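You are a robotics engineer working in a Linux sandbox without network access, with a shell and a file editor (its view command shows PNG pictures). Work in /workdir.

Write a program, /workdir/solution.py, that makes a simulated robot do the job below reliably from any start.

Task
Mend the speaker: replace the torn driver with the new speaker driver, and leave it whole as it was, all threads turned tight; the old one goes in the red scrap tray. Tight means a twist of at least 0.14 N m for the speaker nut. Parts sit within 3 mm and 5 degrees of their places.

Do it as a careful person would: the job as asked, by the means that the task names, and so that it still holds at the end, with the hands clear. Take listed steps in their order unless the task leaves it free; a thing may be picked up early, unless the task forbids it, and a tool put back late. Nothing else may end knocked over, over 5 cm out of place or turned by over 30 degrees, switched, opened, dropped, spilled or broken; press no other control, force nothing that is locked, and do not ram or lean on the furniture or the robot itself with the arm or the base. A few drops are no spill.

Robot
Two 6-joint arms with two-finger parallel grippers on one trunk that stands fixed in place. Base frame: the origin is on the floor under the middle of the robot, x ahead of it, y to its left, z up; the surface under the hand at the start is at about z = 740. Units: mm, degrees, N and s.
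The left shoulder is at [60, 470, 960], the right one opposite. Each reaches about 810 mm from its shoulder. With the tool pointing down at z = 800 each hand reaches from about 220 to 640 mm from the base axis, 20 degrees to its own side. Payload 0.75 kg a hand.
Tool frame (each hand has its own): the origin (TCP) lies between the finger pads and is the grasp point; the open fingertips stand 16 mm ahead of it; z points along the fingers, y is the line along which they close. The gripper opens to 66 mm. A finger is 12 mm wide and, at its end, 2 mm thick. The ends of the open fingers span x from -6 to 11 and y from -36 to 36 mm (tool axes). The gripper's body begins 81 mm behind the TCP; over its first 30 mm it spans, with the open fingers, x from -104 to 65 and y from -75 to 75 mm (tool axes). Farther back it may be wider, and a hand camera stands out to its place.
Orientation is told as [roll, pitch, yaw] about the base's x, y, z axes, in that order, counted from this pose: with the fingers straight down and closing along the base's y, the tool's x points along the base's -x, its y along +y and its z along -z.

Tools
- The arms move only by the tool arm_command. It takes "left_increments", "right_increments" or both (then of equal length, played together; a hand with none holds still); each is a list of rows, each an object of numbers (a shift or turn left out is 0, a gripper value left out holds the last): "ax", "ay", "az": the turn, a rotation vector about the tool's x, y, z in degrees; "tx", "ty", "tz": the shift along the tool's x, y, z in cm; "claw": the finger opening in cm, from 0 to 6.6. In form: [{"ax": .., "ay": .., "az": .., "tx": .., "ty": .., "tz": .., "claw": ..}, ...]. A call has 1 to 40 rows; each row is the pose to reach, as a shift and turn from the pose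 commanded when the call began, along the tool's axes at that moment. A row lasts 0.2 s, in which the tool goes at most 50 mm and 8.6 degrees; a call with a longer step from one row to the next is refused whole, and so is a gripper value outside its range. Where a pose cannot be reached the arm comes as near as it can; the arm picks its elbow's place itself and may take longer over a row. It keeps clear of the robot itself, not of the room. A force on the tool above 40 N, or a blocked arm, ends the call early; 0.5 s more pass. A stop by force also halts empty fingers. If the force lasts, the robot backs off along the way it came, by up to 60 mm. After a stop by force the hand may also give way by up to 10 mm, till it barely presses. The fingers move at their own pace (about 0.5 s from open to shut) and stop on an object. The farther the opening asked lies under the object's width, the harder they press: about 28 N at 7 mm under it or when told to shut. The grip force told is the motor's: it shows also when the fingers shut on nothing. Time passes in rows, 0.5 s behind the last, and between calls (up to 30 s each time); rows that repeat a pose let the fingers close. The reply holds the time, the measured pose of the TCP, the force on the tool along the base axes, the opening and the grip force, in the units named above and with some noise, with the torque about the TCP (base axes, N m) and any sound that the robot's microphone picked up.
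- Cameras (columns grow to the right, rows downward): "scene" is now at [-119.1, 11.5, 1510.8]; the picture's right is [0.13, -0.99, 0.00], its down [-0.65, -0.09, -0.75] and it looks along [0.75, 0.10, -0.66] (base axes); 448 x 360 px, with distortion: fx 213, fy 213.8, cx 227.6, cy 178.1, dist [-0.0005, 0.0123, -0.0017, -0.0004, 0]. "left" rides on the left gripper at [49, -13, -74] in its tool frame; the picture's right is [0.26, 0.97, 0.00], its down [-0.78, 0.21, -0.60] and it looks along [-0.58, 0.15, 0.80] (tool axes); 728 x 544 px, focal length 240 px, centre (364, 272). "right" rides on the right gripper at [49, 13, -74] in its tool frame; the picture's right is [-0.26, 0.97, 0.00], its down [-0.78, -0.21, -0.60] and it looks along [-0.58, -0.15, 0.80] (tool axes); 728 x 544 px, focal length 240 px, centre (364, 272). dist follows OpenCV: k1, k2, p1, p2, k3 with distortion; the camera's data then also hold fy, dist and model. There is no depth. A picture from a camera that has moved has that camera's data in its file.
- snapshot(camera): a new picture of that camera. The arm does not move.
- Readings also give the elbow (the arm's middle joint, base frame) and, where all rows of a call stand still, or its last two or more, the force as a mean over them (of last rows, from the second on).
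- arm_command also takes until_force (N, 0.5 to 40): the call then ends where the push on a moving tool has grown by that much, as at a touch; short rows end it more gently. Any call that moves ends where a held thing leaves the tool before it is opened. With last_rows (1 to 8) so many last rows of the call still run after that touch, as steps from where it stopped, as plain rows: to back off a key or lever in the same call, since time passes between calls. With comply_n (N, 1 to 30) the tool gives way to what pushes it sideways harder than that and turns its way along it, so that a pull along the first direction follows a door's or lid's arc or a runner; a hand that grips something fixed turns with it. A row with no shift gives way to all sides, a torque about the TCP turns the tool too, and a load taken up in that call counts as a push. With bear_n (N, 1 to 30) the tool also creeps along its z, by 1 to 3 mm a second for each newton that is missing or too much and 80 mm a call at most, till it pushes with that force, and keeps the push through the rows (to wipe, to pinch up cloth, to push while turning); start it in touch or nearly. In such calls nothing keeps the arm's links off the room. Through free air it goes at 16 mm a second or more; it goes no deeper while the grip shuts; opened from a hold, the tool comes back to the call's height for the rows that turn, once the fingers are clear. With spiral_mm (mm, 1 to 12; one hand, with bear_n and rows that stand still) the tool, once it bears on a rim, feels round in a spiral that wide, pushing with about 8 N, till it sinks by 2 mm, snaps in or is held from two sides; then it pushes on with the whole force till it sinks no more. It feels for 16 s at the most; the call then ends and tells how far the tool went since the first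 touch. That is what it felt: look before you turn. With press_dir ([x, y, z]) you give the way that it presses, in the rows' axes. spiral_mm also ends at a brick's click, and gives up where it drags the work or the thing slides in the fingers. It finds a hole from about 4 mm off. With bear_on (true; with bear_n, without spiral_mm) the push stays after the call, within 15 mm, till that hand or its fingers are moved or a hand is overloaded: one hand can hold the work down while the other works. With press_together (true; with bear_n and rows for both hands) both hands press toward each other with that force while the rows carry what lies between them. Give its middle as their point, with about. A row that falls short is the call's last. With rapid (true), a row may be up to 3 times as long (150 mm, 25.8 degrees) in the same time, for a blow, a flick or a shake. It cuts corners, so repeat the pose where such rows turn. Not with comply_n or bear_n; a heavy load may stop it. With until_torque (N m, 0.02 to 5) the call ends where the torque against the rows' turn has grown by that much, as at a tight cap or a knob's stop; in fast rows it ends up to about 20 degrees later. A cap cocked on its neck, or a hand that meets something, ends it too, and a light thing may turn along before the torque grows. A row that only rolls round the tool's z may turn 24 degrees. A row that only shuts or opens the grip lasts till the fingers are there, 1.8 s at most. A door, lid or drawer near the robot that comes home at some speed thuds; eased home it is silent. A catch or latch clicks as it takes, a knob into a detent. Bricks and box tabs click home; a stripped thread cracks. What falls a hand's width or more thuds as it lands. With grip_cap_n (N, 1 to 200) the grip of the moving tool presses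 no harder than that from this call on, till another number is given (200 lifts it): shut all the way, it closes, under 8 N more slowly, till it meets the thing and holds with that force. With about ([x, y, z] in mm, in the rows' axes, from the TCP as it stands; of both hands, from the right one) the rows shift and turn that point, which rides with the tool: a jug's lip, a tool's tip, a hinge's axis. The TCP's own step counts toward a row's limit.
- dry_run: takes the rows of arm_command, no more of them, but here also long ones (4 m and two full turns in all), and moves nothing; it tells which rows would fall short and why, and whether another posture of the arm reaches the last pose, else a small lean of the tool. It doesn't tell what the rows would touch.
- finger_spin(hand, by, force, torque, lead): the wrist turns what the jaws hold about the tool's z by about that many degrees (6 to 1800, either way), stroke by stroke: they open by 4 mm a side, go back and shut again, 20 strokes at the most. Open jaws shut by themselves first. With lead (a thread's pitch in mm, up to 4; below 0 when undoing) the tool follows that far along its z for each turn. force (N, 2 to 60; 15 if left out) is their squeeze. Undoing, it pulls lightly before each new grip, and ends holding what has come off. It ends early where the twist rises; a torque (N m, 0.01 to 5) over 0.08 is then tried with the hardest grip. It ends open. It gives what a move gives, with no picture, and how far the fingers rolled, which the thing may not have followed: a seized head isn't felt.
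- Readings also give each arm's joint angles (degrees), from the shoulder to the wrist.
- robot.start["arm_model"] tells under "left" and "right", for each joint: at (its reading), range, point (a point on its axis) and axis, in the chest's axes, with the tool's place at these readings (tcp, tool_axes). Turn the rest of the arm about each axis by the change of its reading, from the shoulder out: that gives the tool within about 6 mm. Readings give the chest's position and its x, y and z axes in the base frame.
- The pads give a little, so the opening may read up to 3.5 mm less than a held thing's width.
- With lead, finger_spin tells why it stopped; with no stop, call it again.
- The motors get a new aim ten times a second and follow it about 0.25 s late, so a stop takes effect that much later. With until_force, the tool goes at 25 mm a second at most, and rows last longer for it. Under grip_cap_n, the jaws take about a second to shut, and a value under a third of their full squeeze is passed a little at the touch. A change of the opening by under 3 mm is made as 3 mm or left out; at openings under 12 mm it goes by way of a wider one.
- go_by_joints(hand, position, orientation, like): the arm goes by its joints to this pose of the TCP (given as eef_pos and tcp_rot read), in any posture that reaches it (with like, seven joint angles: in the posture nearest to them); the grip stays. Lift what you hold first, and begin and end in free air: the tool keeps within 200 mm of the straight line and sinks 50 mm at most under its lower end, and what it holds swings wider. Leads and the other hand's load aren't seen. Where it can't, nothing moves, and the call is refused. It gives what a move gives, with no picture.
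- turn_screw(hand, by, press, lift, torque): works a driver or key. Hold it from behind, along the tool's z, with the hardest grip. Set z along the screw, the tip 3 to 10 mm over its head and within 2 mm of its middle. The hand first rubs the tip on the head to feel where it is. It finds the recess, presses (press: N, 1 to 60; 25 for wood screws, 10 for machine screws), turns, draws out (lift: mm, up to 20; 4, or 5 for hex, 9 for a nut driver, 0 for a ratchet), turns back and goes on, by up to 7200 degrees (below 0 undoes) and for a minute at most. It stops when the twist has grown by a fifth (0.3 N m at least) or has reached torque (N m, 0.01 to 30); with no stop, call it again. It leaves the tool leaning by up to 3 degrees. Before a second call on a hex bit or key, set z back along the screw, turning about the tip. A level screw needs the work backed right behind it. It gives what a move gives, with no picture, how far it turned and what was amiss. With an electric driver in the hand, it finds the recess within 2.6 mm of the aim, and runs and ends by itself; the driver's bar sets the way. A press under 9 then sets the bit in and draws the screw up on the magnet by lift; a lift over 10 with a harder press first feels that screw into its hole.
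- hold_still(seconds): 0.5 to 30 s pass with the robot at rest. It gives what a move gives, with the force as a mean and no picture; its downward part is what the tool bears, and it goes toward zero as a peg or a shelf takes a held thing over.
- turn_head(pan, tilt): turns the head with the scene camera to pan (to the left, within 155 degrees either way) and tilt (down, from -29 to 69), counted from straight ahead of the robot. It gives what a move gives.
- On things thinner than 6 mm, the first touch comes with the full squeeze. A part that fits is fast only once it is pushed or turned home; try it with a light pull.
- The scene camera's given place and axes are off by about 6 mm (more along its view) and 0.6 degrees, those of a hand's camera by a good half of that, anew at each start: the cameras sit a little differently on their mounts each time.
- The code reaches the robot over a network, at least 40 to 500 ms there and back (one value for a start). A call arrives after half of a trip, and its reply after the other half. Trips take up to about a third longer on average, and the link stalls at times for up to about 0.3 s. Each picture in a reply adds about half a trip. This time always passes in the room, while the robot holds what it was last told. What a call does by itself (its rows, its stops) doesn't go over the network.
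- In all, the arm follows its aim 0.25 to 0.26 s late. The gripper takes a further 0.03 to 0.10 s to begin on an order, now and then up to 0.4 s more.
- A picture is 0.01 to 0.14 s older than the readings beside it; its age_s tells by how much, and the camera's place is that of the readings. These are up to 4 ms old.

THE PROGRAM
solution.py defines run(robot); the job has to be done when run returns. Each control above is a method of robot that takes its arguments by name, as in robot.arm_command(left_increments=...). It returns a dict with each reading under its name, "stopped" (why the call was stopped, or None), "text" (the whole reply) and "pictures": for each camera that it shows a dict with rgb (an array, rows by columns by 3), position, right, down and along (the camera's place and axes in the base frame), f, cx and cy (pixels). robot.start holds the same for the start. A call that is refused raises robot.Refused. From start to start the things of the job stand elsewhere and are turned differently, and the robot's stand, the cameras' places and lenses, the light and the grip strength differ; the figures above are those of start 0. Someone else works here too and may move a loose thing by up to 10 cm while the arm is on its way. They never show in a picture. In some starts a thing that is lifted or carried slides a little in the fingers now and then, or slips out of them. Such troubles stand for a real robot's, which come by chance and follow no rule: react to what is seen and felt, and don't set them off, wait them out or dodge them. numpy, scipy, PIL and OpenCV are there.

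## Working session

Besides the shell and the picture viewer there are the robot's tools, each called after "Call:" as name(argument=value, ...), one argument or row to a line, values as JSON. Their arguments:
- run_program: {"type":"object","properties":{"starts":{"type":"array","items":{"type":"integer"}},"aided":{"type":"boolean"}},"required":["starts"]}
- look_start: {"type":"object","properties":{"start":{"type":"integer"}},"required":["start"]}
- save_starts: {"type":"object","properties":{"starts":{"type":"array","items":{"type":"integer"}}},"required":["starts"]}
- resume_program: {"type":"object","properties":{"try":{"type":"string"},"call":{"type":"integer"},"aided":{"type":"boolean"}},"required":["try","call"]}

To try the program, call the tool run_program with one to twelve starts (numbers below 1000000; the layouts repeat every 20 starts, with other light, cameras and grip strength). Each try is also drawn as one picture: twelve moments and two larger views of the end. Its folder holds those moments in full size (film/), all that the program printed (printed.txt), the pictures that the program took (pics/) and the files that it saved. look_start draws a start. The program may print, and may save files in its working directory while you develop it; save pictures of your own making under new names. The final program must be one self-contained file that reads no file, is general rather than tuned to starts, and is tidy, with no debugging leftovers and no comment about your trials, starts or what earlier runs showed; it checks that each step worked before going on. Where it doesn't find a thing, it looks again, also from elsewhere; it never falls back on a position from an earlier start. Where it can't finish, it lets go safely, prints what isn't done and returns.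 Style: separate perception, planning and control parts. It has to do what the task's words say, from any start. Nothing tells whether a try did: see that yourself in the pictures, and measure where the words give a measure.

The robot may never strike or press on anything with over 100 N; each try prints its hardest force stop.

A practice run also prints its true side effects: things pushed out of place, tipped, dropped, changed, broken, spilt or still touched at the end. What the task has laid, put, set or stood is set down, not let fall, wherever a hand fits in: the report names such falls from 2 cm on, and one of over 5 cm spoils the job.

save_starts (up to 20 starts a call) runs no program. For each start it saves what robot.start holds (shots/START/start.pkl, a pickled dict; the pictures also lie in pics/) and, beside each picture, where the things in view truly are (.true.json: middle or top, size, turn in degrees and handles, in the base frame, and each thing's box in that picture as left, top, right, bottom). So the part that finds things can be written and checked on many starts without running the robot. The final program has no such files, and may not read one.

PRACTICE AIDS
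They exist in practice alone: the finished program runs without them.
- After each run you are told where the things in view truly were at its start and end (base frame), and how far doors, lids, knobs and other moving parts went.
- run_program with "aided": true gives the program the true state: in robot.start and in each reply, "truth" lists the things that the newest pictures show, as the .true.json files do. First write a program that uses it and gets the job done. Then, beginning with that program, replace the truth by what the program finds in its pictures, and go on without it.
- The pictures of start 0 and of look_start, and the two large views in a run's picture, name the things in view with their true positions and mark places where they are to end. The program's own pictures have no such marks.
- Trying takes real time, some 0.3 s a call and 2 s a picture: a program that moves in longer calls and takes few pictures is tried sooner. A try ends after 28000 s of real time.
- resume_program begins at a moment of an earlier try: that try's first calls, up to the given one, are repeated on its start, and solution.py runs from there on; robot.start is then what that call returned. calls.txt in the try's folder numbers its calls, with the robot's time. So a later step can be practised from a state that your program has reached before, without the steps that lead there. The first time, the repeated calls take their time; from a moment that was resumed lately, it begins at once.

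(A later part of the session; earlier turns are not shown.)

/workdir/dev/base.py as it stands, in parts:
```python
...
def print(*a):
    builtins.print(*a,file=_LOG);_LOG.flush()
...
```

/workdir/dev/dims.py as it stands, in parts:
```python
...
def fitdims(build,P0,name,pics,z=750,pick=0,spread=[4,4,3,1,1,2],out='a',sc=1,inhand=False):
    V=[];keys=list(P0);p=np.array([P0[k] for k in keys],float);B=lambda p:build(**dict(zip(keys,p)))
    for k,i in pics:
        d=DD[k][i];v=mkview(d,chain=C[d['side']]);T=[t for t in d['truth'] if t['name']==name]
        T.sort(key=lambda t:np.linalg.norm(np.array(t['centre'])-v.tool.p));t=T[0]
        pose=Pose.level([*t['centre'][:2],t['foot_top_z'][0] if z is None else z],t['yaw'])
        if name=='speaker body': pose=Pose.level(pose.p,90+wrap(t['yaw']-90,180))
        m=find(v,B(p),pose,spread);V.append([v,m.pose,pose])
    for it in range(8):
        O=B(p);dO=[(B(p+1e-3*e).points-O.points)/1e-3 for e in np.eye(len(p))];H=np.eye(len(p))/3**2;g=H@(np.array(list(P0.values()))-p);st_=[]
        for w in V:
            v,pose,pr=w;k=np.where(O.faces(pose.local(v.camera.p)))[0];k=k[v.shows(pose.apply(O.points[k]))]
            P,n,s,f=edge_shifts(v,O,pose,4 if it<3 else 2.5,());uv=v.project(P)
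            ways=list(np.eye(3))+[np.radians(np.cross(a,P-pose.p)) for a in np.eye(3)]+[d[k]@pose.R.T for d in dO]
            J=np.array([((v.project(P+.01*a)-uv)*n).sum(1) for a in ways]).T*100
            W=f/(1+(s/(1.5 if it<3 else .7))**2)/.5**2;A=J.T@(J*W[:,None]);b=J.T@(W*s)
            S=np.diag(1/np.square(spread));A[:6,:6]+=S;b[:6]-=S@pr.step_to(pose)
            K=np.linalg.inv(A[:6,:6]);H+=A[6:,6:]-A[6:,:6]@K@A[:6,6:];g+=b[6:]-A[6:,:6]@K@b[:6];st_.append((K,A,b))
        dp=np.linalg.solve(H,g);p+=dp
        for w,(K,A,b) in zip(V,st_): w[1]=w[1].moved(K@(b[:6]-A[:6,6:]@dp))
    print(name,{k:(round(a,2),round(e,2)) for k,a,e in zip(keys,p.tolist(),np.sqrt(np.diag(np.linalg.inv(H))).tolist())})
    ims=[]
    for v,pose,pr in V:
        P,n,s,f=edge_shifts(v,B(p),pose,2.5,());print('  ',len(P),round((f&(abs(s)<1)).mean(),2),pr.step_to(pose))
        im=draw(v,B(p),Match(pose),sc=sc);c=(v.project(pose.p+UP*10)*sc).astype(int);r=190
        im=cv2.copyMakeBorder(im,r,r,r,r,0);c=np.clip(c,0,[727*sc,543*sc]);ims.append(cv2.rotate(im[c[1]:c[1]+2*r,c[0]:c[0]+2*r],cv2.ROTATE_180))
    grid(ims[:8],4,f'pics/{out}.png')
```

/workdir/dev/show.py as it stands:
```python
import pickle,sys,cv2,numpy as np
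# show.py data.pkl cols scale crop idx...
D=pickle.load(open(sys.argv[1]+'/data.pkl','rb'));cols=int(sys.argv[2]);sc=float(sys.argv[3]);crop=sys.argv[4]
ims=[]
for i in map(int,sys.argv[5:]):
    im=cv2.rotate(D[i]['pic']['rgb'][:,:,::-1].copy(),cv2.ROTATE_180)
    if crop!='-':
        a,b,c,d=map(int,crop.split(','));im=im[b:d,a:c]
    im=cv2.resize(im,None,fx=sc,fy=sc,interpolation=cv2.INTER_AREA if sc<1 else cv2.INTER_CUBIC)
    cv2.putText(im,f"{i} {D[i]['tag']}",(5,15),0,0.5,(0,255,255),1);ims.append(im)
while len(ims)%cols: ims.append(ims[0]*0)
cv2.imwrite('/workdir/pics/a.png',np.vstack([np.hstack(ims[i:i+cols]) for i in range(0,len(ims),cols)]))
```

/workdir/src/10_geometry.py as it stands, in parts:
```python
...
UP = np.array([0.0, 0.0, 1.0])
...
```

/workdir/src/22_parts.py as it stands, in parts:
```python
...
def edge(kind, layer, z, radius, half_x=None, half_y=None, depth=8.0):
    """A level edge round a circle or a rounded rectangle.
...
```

View /workdir/pics/b.png

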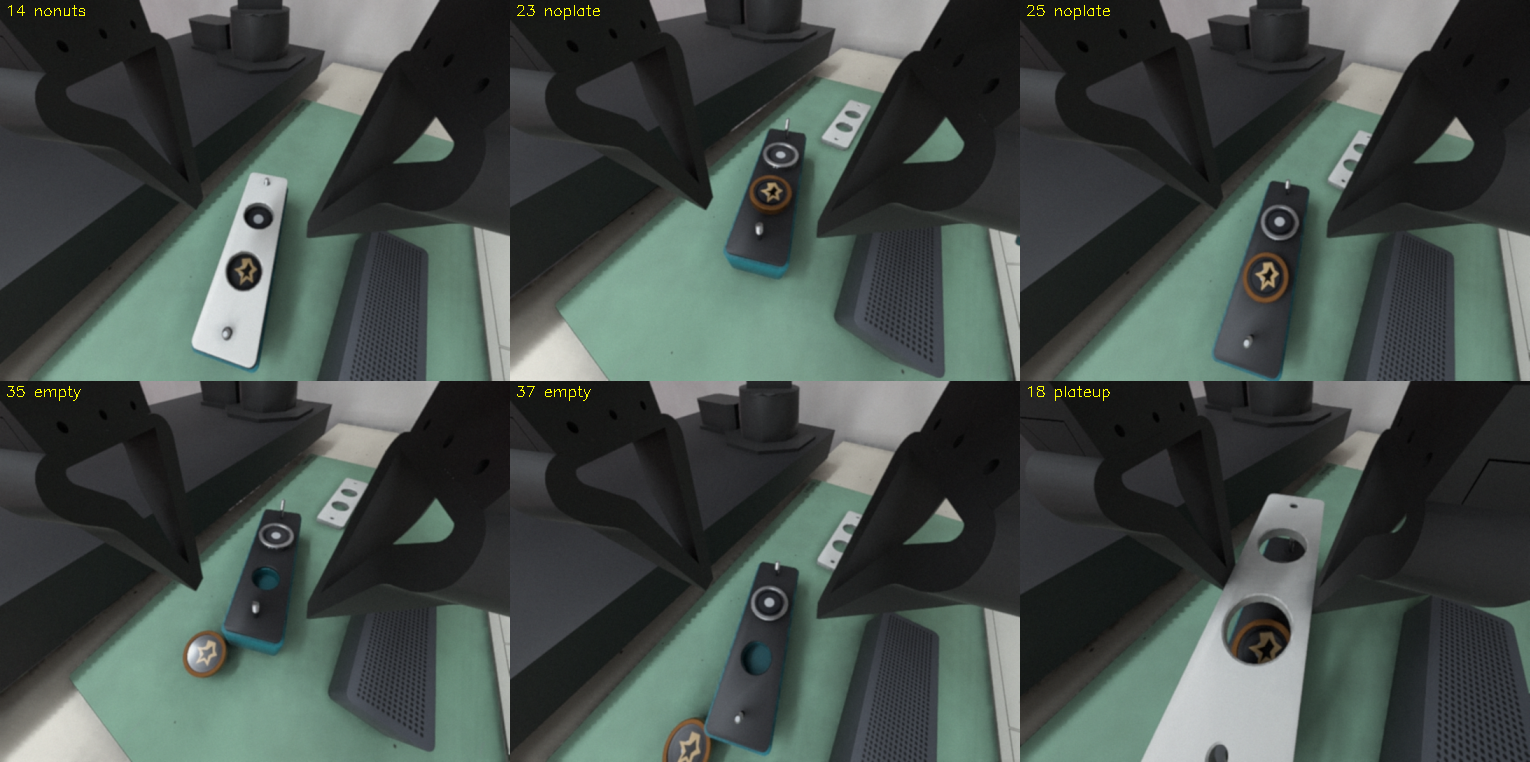

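View /workdir/pics/a.png

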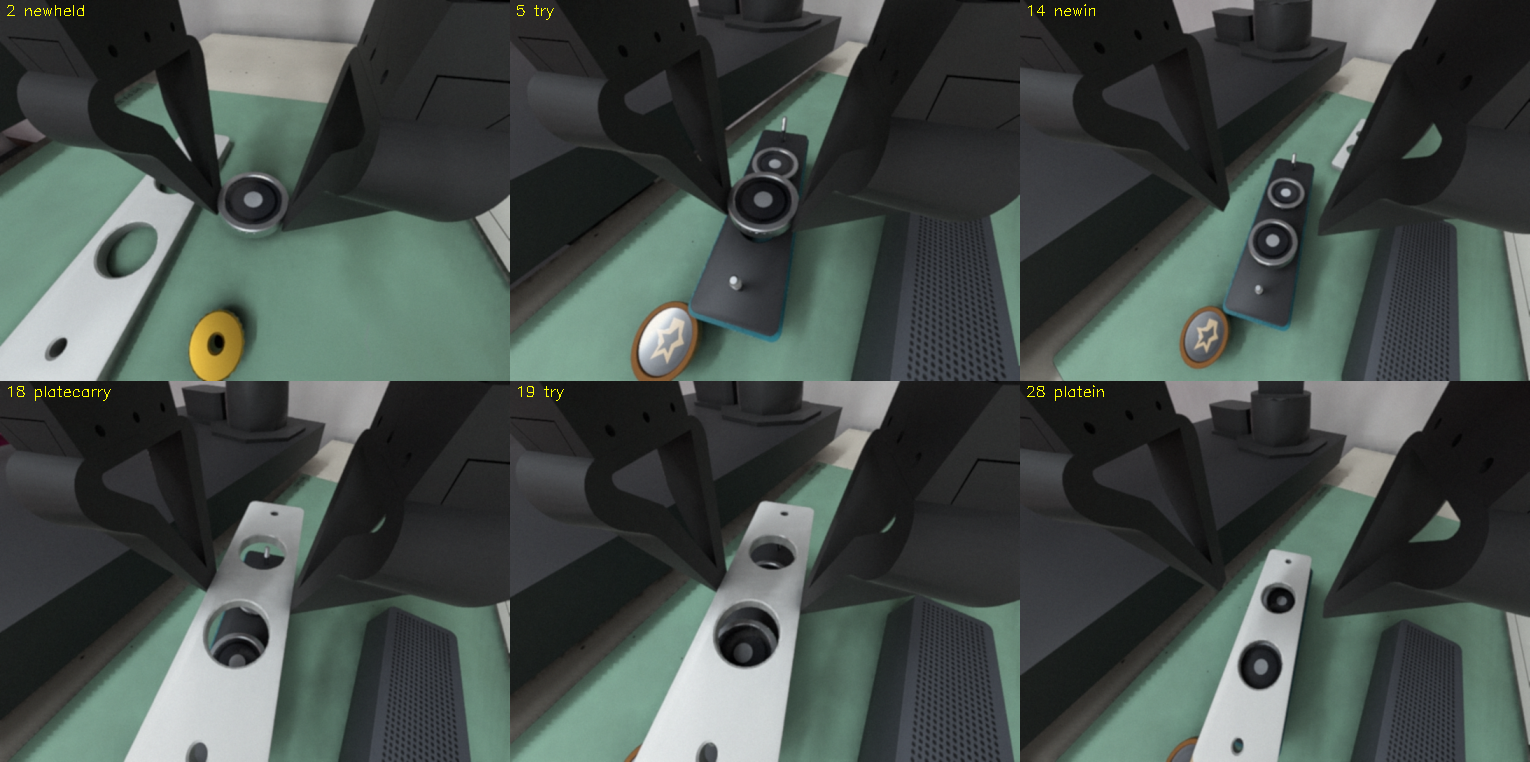

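```bash
cd /workdir; cat > /tmp/d1.py <<'E'
exec(open('/workdir/dev/dims.py').read())
def plate(hx,hy,r,rh,xh,rs,xs):
    o=edge("face",BRIGHT,9,r,hx,hy)
    for s in(1,-1): o=o+edge("hole",BRIGHT,9,rh,depth=5).at(s*xh,0)+edge("hole",BRIGHT,9,rs,depth=3).at(s*xs,0)
    return o
def plate(hy,r,rh,xh,rs,xs):
    o=edge("face",BRIGHT,9,5,83,23)
    p=o.points.copy();c=np.sign(p[:,:2])*np.minimum(np.abs(p[:,:2]),[78,18]);n=o.low[:,:2]
    c=c*[(83-r)/78,(hy-r)/18];o.points=np.c_[c+n*r,p[:,2]]
    for s in(1,-1):
        for rr,r0,x in((rh,16.,xh),(rs,7.,xs)):
            e=edge("hole",BRIGHT,9,r0,depth=3);e.points=e.points*[rr/r0,rr/r0,1];o=o+e.at(s*x,0)
    return o
fitdims(plate,dict(hy=23,r=5,rh=16,xh=27,rs=3.5,xs=70),'driver clamp',[(16,17),(16,18),(16,19),(16,21),(17,15),(17,17),(17,18),(17,19)],z=None,out='a')
E
python3 /tmp/d1.py; python3 dev/show.py runs/018_start12 2 1.0 - 4 5 6 7; cp pics/a.png pics/b.png; python3 - <<'E'
import pickle,cv2,numpy as np
D=pickle.load(open('/workdir/runs/016_start12/data.pkl','rb'))
ims=[]
for i in (1,2,5,15,38,37):
    im=cv2.rotate(D[i]['pic']['rgb'][:,:,::-1].copy(),cv2.ROTATE_180)[200:500,230:500]
    ims.append(cv2.resize(im,None,fx=2,fy=2,interpolation=cv2.INTER_CUBIC))
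cv2.imwrite('/workdir/pics/a.png',np.vstack([np.hstack(ims[:3]),np.hstack(ims[3:])]))
E
```

```text
driver clamp {'hy': (22.97, 0.03), 'r': (5.72, 0.24), 'rh': (15.49, 0.02), 'xh': (26.75, 0.03), 'rs': (2.95, 0.02), 'xs': (69.2, 0.08)}
   138 0.87 [ 0.45  0.35 -0.41  0.34  0.46  1.  ]
   139 0.91 [-0.12 -0.07  1.41  0.96  0.79  0.31]
   137 0.55 [ 1.01  0.16  2.87 -0.68  0.43  0.36]
   153 0.98 [ 1.56  0.2   1.21 -0.12  0.16  0.7 ]
   149 1.0 [ 1.5   0.1   0.5  -0.15  0.45  0.72]
   138 0.59 [1.39 0.22 2.81 0.46 0.75 0.15]
   138 0.86 [ 0.22 -0.31  0.69  0.69 -0.02  0.99]
   138 0.91 [ 0.38  0.42  1.78 -0.38  0.09  0.78]
```

View /workdir/pics/a.png

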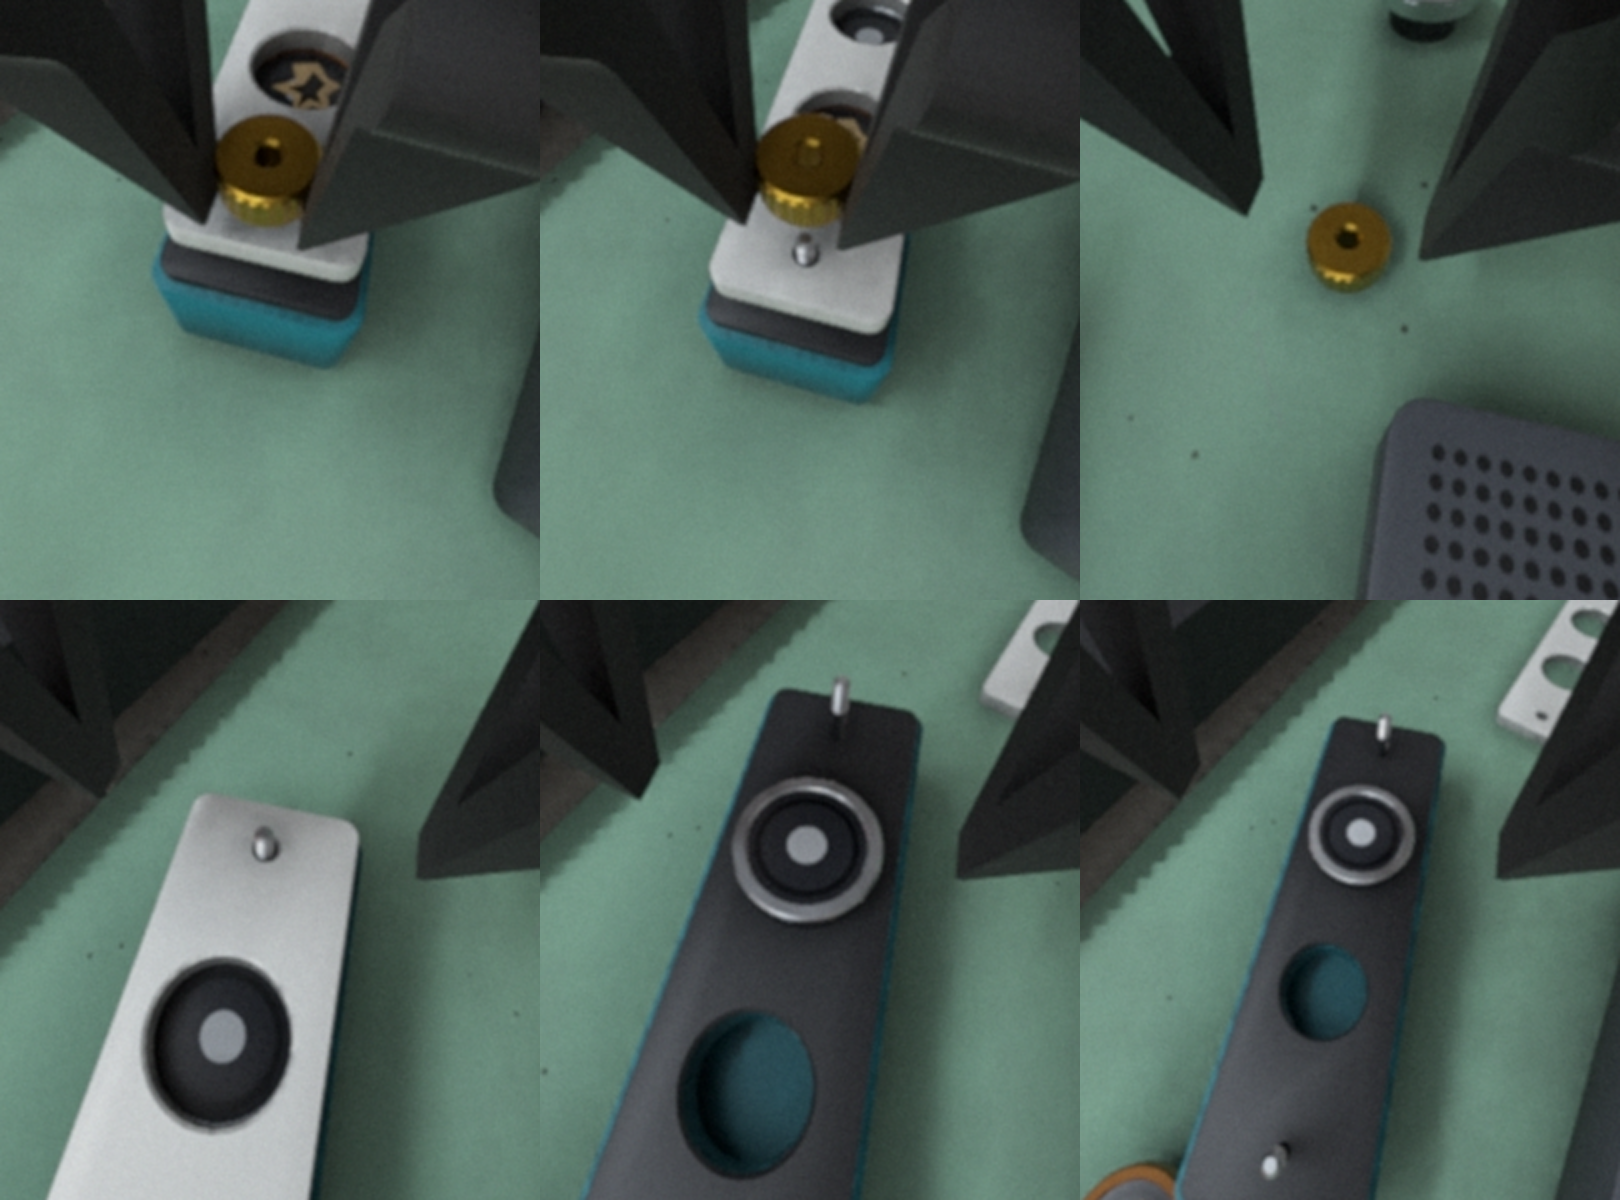

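View /workdir/pics/b.png

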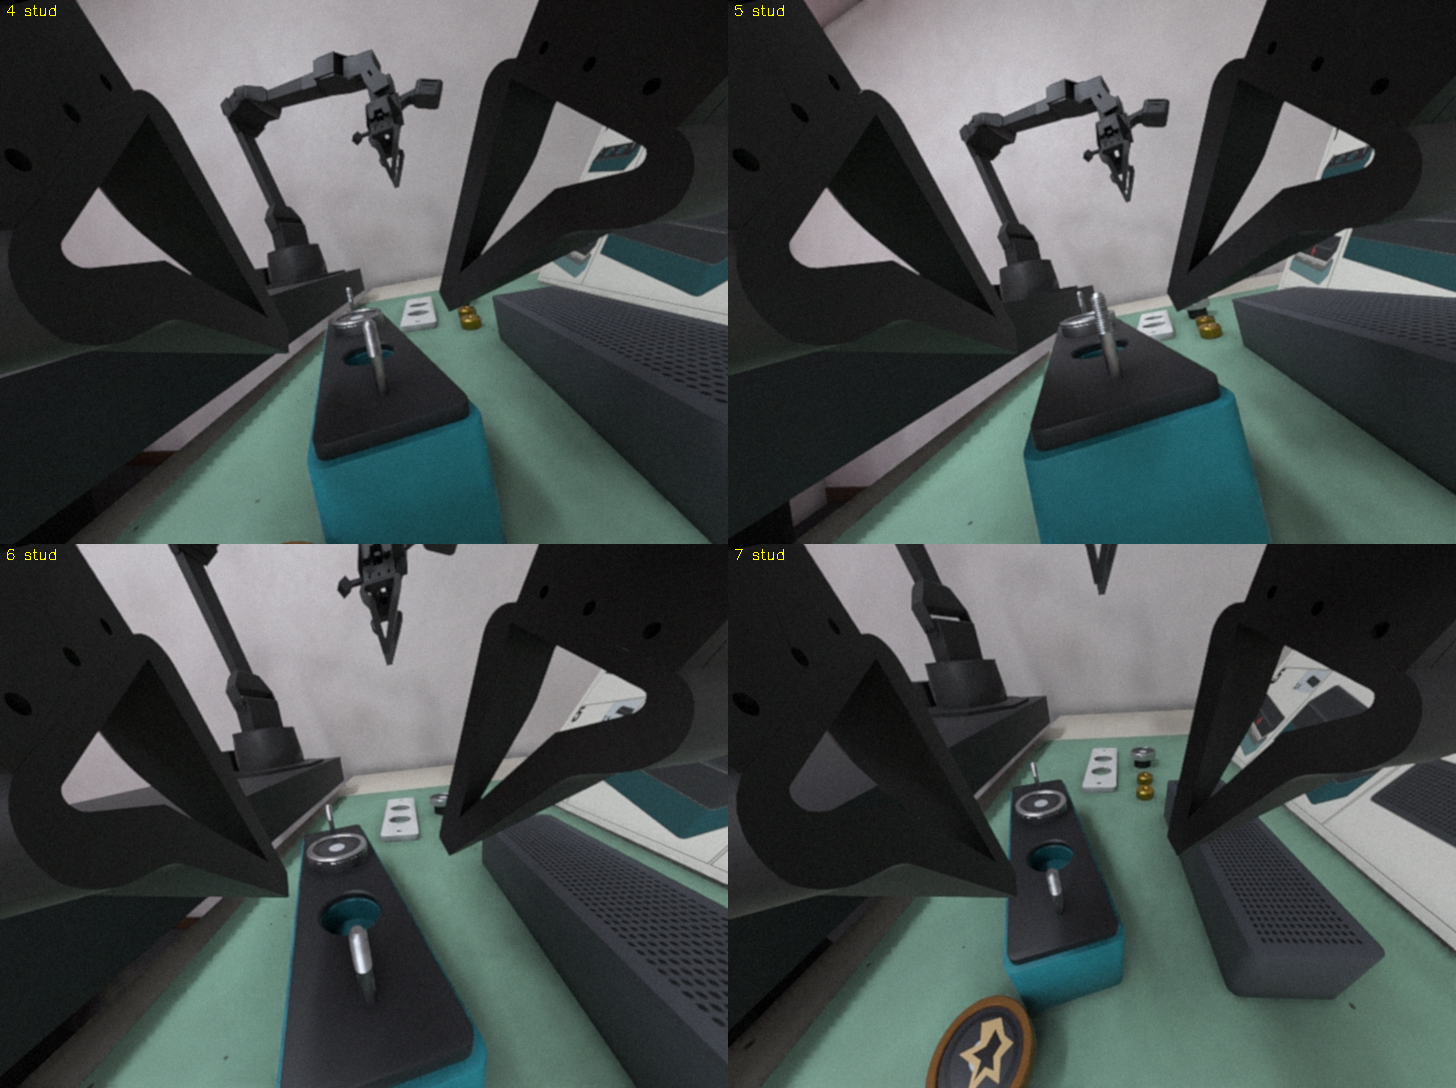

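```bash
cd /workdir; cat > /tmp/d2.py <<'E'
exec(open('/workdir/dev/dims.py').read())
def circ(kind,layer,z,r,r0,depth=3):
    e=edge(kind,layer,z,r0,depth=depth);e.points=e.points*[r/r0,r/r0,1];return e
def rr(kind,layer,z,r,hx,hy,r0,hx0,hy0,depth=8):
    o=edge(kind,layer,z,r0,hx0,hy0,depth=depth)
    p=o.points.copy();c=np.sign(p[:,:2])*np.minimum(np.abs(p[:,:2]),[hx0-r0,hy0-r0]);n=np.cross(o.tangents,UP)[:,:2]
    o.points=np.c_[c*[(hx-r)/(hx0-r0),(hy-r)/(hy0-r0)]+n*r,p[:,2]];return o
def plate(hx,hy,r,rh,xh,rs):
    o=rr("face",BRIGHT,9,r,hx,hy,5,83,23)
    for s in(1,-1): o=o+circ("hole",BRIGHT,9,rh,16.).at(s*xh,0)+circ("hole",BRIGHT,9,rs,7.).at(s*70,0)
    return o
_mk=mkview
def bare(hx,hy,lx,ly,zd,rw,zc,rc,zr,rr_):
    o=rr("foot",TEAL,0,6,90,28,6,90,28)+rr("far",SOLID,46,6,hx,hy,6,90,28)+rr("hole",TEAL,46,4,lx,ly,4,87.5,25.5,2)[:0]
    t=rr("hole",TEAL,zd,4,lx,ly,4,87.5,25.5,2);t.wall=-np.cross(t.tangents,UP)
    f=rr("hole",TEAL,46,4,lx,ly,4,87.5,25.5,2);f.wall=np.cross(f.tangents,UP);f.low=f.low*0+UP
    return o+t+f+circ("face",TEAL,zd,rw,13.,6).at(-27,0)+(circ("hole",BRIGHT,zr,rr_,16.,2)+circ("face",BRIGHT,zc,rc,8.,4)).at(27,0)
for G in (1,2.2):
    def mkview(d,**k):
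        v=_mk(d,**k);v.rgb=cv2.GaussianBlur(255*(d['pic']['rgb'].astype(np.float32)/255)**G,(0,0),.8);return v
    print('gamma',G)
    fitdims(plate,dict(hx=83,hy=23,r=5,rh=16,xh=27,rs=3.5),'driver clamp',[(16,17),(16,18),(16,21),(17,15),(17,18),(17,19)],z=None,out='a')
    fitdims(bare,dict(hx=90,hy=28,lx=87.5,ly=25.5,zd=51,rw=13,zc=59.4,rc=5.5,zr=60.6,rr_=16.6),'speaker body',[(16,35),(16,36),(16,37),(16,38),(18,6),(18,7),(18,4),(17,5)],out='b',sc=1.5)
E
python3 /tmp/d2.py
```

```text
gamma 1
driver clamp {'hx': (83.89, 0.1), 'hy': (23.23, 0.02), 'r': (5.84, 0.24), 'rh': (15.62, 0.01), 'xh': (27.04, 0.02), 'rs': (2.98, 0.02)}
   136 0.87 [ 0.13  0.79 -1.24  0.36  0.45  0.99]
   137 0.91 [-0.47  0.4   0.55  0.94  0.91  0.29]
   153 0.99 [ 1.39  0.76 -0.12 -0.07  0.21  0.7 ]
   149 1.0 [ 1.36  0.65 -0.66 -0.12  0.49  0.71]
   138 0.85 [-0.12  0.19 -0.24  0.7   0.03  0.99]
   138 0.91 [ 0.04  0.88  0.85 -0.39  0.16  0.78]
speaker body {'hx': (89.26, 0.12), 'hy': (27.27, 0.05), 'lx': (86.54, 0.12), 'ly': (25.24, 0.05), 'zd': (51.0, 0.14), 'rw': (14.31, 0.04), 'zc': (58.59, 0.13), 'rc': (5.3, 0.04), 'zr': (59.7, 0.13), 'rr_': (15.76, 0.03)}
   199 0.77 [-0.79  2.92  0.93  2.13 -0.45  0.4 ]Traceback (most recent call last):
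  File "/tmp/d2.py", line 23, in <module>
    fitdims(bare,dict(hx=90,hy=28,lx=87.5,ly=25.5,zd=51,rw=13,zc=59.4,rc=5.5,zr=60.6,rr_=16.6),'speaker body',[(16,35),(16,36),(16,37),(16,38),(18,6),(18,7),(18,4),(17,5)],out='b',sc=1.5)
    ~~~~~~~^^^^^^^^^^^^^^^^^^^^^^^^^^^^^^^^^^^^^^^^^^^^^^^^^^^^^^^^^^^^^^^^^^^^^^^^^^^^^^^^^^^^^^^^^^^^^^^^^^^^^^^^^^^^^^^^^^^^^^^^^^^^^^^^^^^^^^^^^^^^^^^^^^^^^^^^^^^^^^^^^^^^^^^^^^^^^^^^
  File "<string>", line 29, in fitdims
TypeError: slice indices must be integers or None or have an __index__ method
```

View /workdir/pics/b.png

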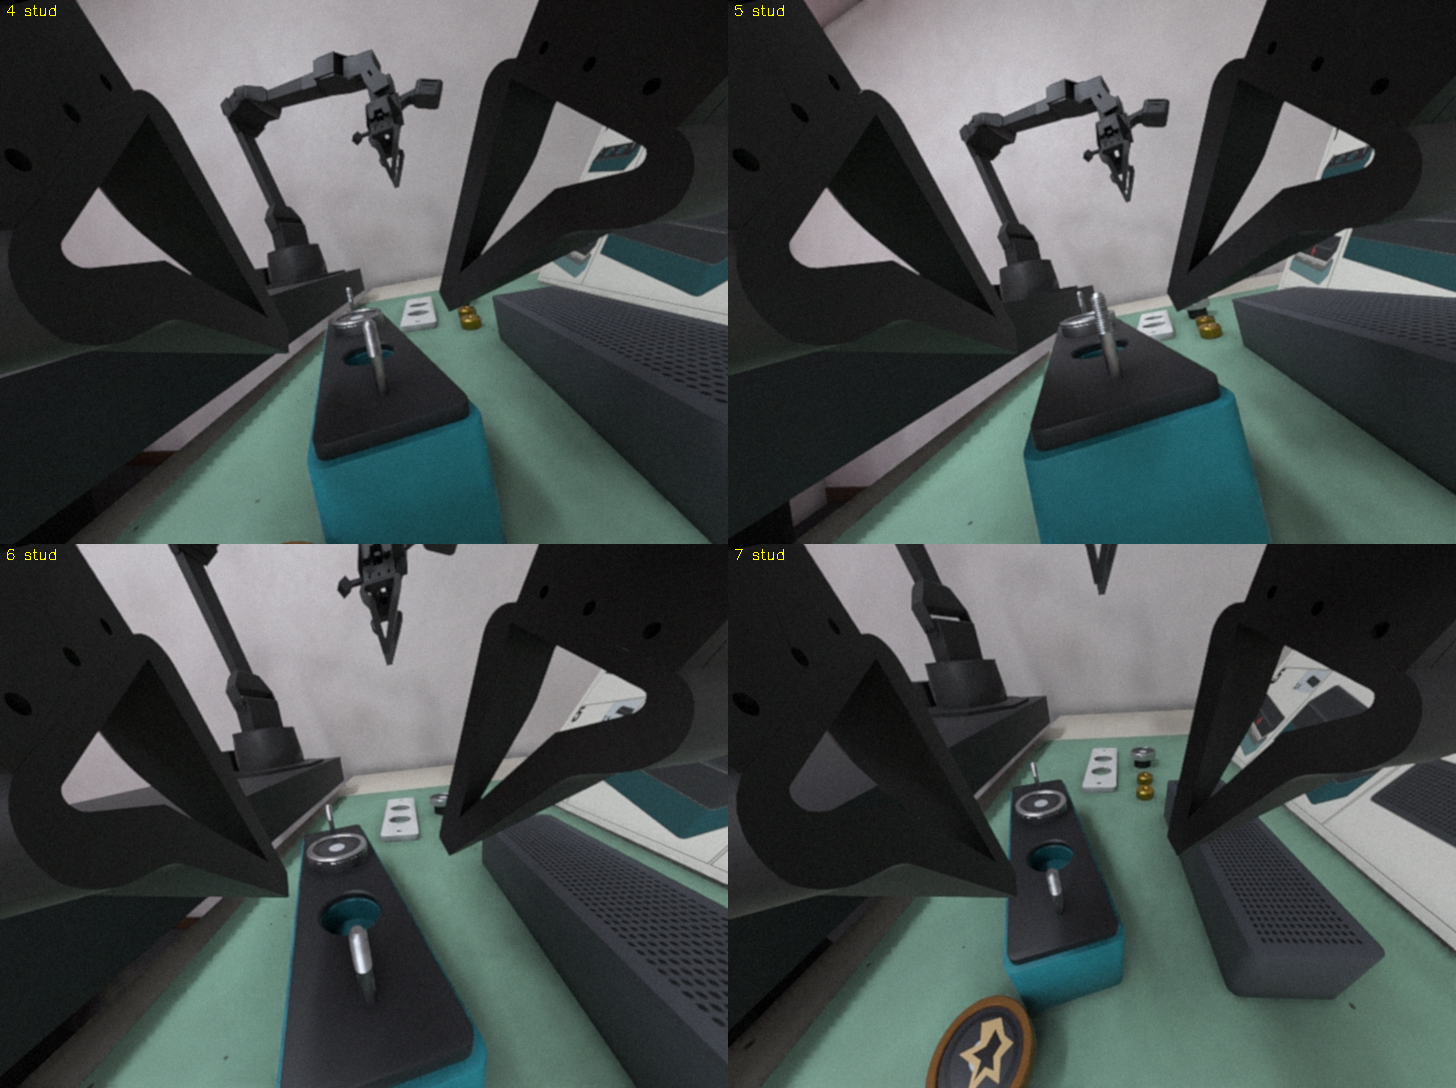

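```bash
cd /workdir; python3 - <<'E'
import pickle,numpy as np
for r in('012','016'):
  D=pickle.load(open(f'runs/{r}_start12/data.pkl','rb'))
  for i in ((14,20,22,26) if r=='012' else (0,13,23)):
    T={}
    for t in D[i]['truth']: T.setdefault(t['name'],[]).append(t)
    print(r,i,{k:[(t['centre'],t.get('size'),t.get('yaw'),t.get('foot_top_z')) for t in v] for k,v in T.items() if not any(w in k for w in('leaf','board','tray'))})
print(D[23]['truth'][0])
E
sed -i 's/c=np.clip(c,0,\[727\*sc,543\*sc\])/c=np.clip(c,0,[727*sc,543*sc]).astype(int)/' dev/dims.py; python3 /tmp/d2.py
```

```text
012 14 {'speaker body': [([329.0, 107.0, 789.0], [180.0, 56.0, 79.0], -87.0, [750.0, 829.0])], 'speaker driver': [([327.0, 134.0, 798.0], [40.0, 40.0, 26.0], -87.0, [785.0, 811.0]), ([393.0, 343.0, 763.0], [40.0, 40.0, 26.0], -19.0, [750.0, 776.0])], 'driver clamp': [([329.0, 107.0, 815.0], [166.0, 46.0, 9.0], -87.0, [811.0, 820.0])], 'speaker nut': [([325.0, 177.0, 826.0], [22.0, 22.0, 12.0], -87.0, [820.0, 832.0]), ([332.0, 37.0, 826.0], [22.0, 22.0, 12.0], -87.0, [820.0, 832.0])], 'speaker grille': [([437.0, 109.0, 771.0], [180.0, 56.0, 42.0], -87.0, [750.0, 792.0])], 'torn driver': [([330.0, 80.0, 798.0], [40.0, 40.0, 26.0], -87.0, [785.0, 811.0])]}
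012 20 {'speaker body': [([329.0, 107.0, 789.0], [180.0, 56.0, 79.0], -87.0, [750.0, 829.0])], 'speaker driver': [([327.0, 134.0, 798.0], [40.0, 40.0, 26.0], -87.0, [785.0, 811.0]), ([393.0, 343.0, 763.0], [40.0, 40.0, 26.0], -19.0, [750.0, 776.0])], 'driver clamp': [([329.0, 107.0, 815.0], [166.0, 46.0, 9.0], -87.0, [811.0, 820.0])], 'speaker nut': [([325.0, 177.0, 826.0], [22.0, 22.0, 12.0], -87.0, [820.0, 832.0]), ([332.0, 37.0, 826.0], [22.0, 22.0, 12.0], -87.0, [820.0, 832.0])], 'speaker grille': [([437.0, 109.0, 771.0], [180.0, 56.0, 42.0], -87.0, [750.0, 792.0])], 'torn driver': [([330.0, 80.0, 798.0], [40.0, 40.0, 26.0], -87.0, [785.0, 811.0])]}
012 22 {'speaker body': [([325.0, 105.0, 789.0], [180.0, 56.0, 79.0], -84.0, [750.0, 829.0])], 'speaker driver': [([322.0, 132.0, 798.0], [40.0, 40.0, 26.0], -84.0, [785.0, 811.0]), ([393.0, 343.0, 763.0], [40.0, 40.0, 26.0], -19.0, [750.0, 776.0])], 'driver clamp': [([325.0, 105.0, 815.0], [166.0, 46.0, 9.0], -84.0, [811.0, 820.0])], 'speaker nut': [([317.0, 175.0, 826.0], [22.0, 22.0, 12.0], -84.0, [820.0, 832.0]), ([332.0, 35.0, 826.0], [22.0, 22.0, 12.0], -44.0, [820.0, 832.0])], 'speaker grille': [([437.0, 109.0, 771.0], [180.0, 56.0, 42.0], -87.0, [750.0, 792.0])], 'torn driver': [([327.0, 78.0, 798.0], [40.0, 40.0, 26.0], -84.0, [785.0, 811.0])]}
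012 26 {'speaker body': [([322.0, 101.0, 789.0], [180.0, 56.0, 79.0], -79.0, [750.0, 829.0])], 'speaker driver': [([393.0, 342.0, 763.0], [40.0, 40.0, 26.0], -19.0, [750.0, 776.0])], 'driver clamp': [([322.0, 102.0, 816.0], [166.0, 46.0, 9.0], -79.0, [811.0, 820.0])], 'speaker nut': [([309.0, 169.0, 826.0], [22.0, 22.0, 12.0], -78.0, [820.0, 832.0]), ([336.0, 32.0, 827.0], [22.0, 22.0, 12.0], 0.0, [821.0, 833.0])], 'speaker grille': [([437.0, 109.0, 771.0], [180.0, 56.0, 42.0], -87.0, [750.0, 792.0])], 'torn driver': [([328.0, 74.0, 798.0], [40.0, 40.0, 26.0], -79.0, [785.0, 811.0])]}
016 0 {'speaker body': [([305.0, 97.0, 789.0], [180.0, 56.0, 79.0], -69.0, [750.0, 829.0])], 'speaker driver': [([296.0, 122.0, 798.0], [40.0, 40.0, 26.0], -69.0, [785.0, 811.0]), ([393.0, 342.0, 763.0], [40.0, 40.0, 26.0], -19.0, [750.0, 776.0])], 'driver clamp': [([306.0, 97.0, 816.0], [166.0, 46.0, 9.0], -69.0, [811.0, 820.0])], 'speaker nut': [([280.0, 162.0, 826.0], [22.0, 22.0, 12.0], -69.0, [820.0, 832.0]), ([331.0, 31.0, 831.0], [22.0, 22.0, 12.0], -10.0, [825.0, 837.0])], 'speaker grille': [([437.0, 109.0, 771.0], [180.0, 56.0, 42.0], -87.0, [750.0, 792.0])], 'torn driver': [([315.0, 72.0, 798.0], [40.0, 40.0, 26.0], -69.0, [785.0, 811.0])]}
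016 13 {'speaker body': [([303.0, 94.0, 789.0], [180.0, 56.0, 79.0], -70.0, [750.0, 829.0])], 'speaker driver': [([294.0, 120.0, 798.0], [40.0, 40.0, 26.0], -70.0, [785.0, 811.0]), ([393.0, 342.0, 763.0], [40.0, 40.0, 26.0], -19.0, [750.0, 776.0])], 'driver clamp': [([303.0, 94.0, 815.0], [166.0, 46.0, 9.0], -70.0, [811.0, 820.0])], 'speaker nut': [([392.0, 279.0, 756.0], [22.0, 22.0, 12.0], 103.0, [750.0, 762.0]), ([388.0, 236.0, 756.0], [22.0, 22.0, 12.0], -32.0, [750.0, 762.0])], 'speaker grille': [([437.0, 109.0, 771.0], [180.0, 56.0, 42.0], -87.0, [750.0, 792.0])], 'torn driver': [([312.0, 69.0, 798.0], [40.0, 40.0, 26.0], -69.0, [785.0, 811.0])]}
016 23 {'speaker body': [([303.0, 95.0, 789.0], [180.0, 56.0, 79.0], -70.0, [750.0, 829.0])], 'speaker driver': [([294.0, 120.0, 798.0], [40.0, 40.0, 26.0], -70.0, [785.0, 811.0]), ([393.0, 342.0, 763.0], [40.0, 40.0, 26.0], -19.0, [750.0, 776.0])], 'driver clamp': [([328.0, 331.0, 754.0], [166.0, 46.0, 9.0], -90.0, [750.0, 759.0])], 'speaker nut': [([392.0, 279.0, 756.0], [22.0, 22.0, 12.0], 103.0, [750.0, 762.0]), ([388.0, 236.0, 756.0], [22.0, 22.0, 12.0], -32.0, [750.0, 762.0])], 'speaker grille': [([437.0, 109.0, 771.0], [180.0, 56.0, 42.0], -87.0, [750.0, 792.0])], 'torn driver': [([312.0, 70.0, 798.0], [40.0, 40.0, 26.0], -69.0, [785.0, 811.0])]}
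{'name': 'speaker body', 'centre': [303.0, 95.0, 789.0], 'size': [180.0, 56.0, 79.0], 'yaw': -70.0, 'tilt': 0, 'foot_top_z': [750.0, 829.0]}
gamma 1
driver clamp {'hx': (83.89, 0.1), 'hy': (23.23, 0.02), 'r': (5.84, 0.24), 'rh': (15.62, 0.01), 'xh': (27.04, 0.02), 'rs': (2.98, 0.02)}
   136 0.87 [ 0.13  0.79 -1.24  0.36  0.45  0.99]
   137 0.91 [-0.47  0.4   0.55  0.94  0.91  0.29]
   153 0.99 [ 1.39  0.76 -0.12 -0.07  0.21  0.7 ]
   149 1.0 [ 1.36  0.65 -0.66 -0.12  0.49  0.71]
   138 0.85 [-0.12  0.19 -0.24  0.7   0.03  0.99]
   138 0.91 [ 0.04  0.88  0.85 -0.39  0.16  0.78]
speaker body {'hx': (89.26, 0.12), 'hy': (27.27, 0.05), 'lx': (86.54, 0.12), 'ly': (25.24, 0.05), 'zd': (51.0, 0.14), 'rw': (14.31, 0.04), 'zc': (58.59, 0.13), 'rc': (5.3, 0.04), 'zr': (59.7, 0.13), 'rr_': (15.76, 0.03)}
   199 0.77 [-0.79  2.92  0.93  2.13 -0.45  0.4 ]
   240 0.78 [-0.3   1.79  1.4   1.3   0.04  0.9 ]
   212 0.84 [-0.16  1.32  2.36  0.54 -0.45  0.99]
   190 0.81 [ 0.82  1.07  1.18  0.88 -0.35  0.81]
   192 0.37 [-9.39 -7.4  10.21  3.12  1.85 -0.45]
   222 0.25 [-13.46 -11.06  10.35   4.03   1.28   1.1 ]
   226 0.46 [-4.48 14.02 12.45  2.91  0.5  -2.3 ]
   215 0.61 [-0.57  1.17  1.43  1.29  0.42  0.9 ]
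gamma 2.2
driver clamp {'hx': (83.77, 0.1), 'hy': (23.14, 0.02), 'r': (5.82, 0.24), 'rh': (15.89, 0.01), 'xh': (27.18, 0.02), 'rs': (3.21, 0.02)}
   138 0.86 [ 0.16  0.64 -1.22  0.48  0.12  0.93]
   137 0.91 [-0.39  0.24  0.62  1.04  0.49  0.3 ]
   153 0.98 [ 1.36  0.71 -0.17 -0.06  0.02  0.7 ]
   149 0.99 [ 1.32  0.59 -0.78 -0.03  0.34  0.68]
   138 0.87 [-0.02  0.02 -0.18  0.78 -0.42  0.98]
   138 0.93 [ 0.14  0.67  0.92 -0.27 -0.18  0.76]
speaker body {'hx': (89.25, 0.12), 'hy': (27.37, 0.05), 'lx': (86.55, 0.12), 'ly': (25.21, 0.05), 'zd': (51.37, 0.16), 'rw': (14.25, 0.04), 'zc': (58.52, 0.13), 'rc': (5.01, 0.04), 'zr': (59.59, 0.13), 'rr_': (16.03, 0.04)}
   202 0.76 [-0.81  2.72  1.1   2.1  -0.38  0.5 ]
   240 0.75 [-0.35  1.81  1.39  1.38  0.06  0.93]
   212 0.83 [-0.2   1.38  2.32  0.68 -0.42  1.01]
   190 0.8 [ 0.76  1.12  1.11  0.93 -0.33  0.82]
   188 0.34 [ -6.61 -14.1    9.73   3.57   1.38  -0.45]
   222 0.26 [-13.5  -11.01  10.56   4.09   1.34   1.17]
   226 0.45 [-4.38 13.92 12.52  2.96  0.41 -2.33]
   213 0.62 [-0.37  1.23  1.56  1.34  0.19  0.88]
```

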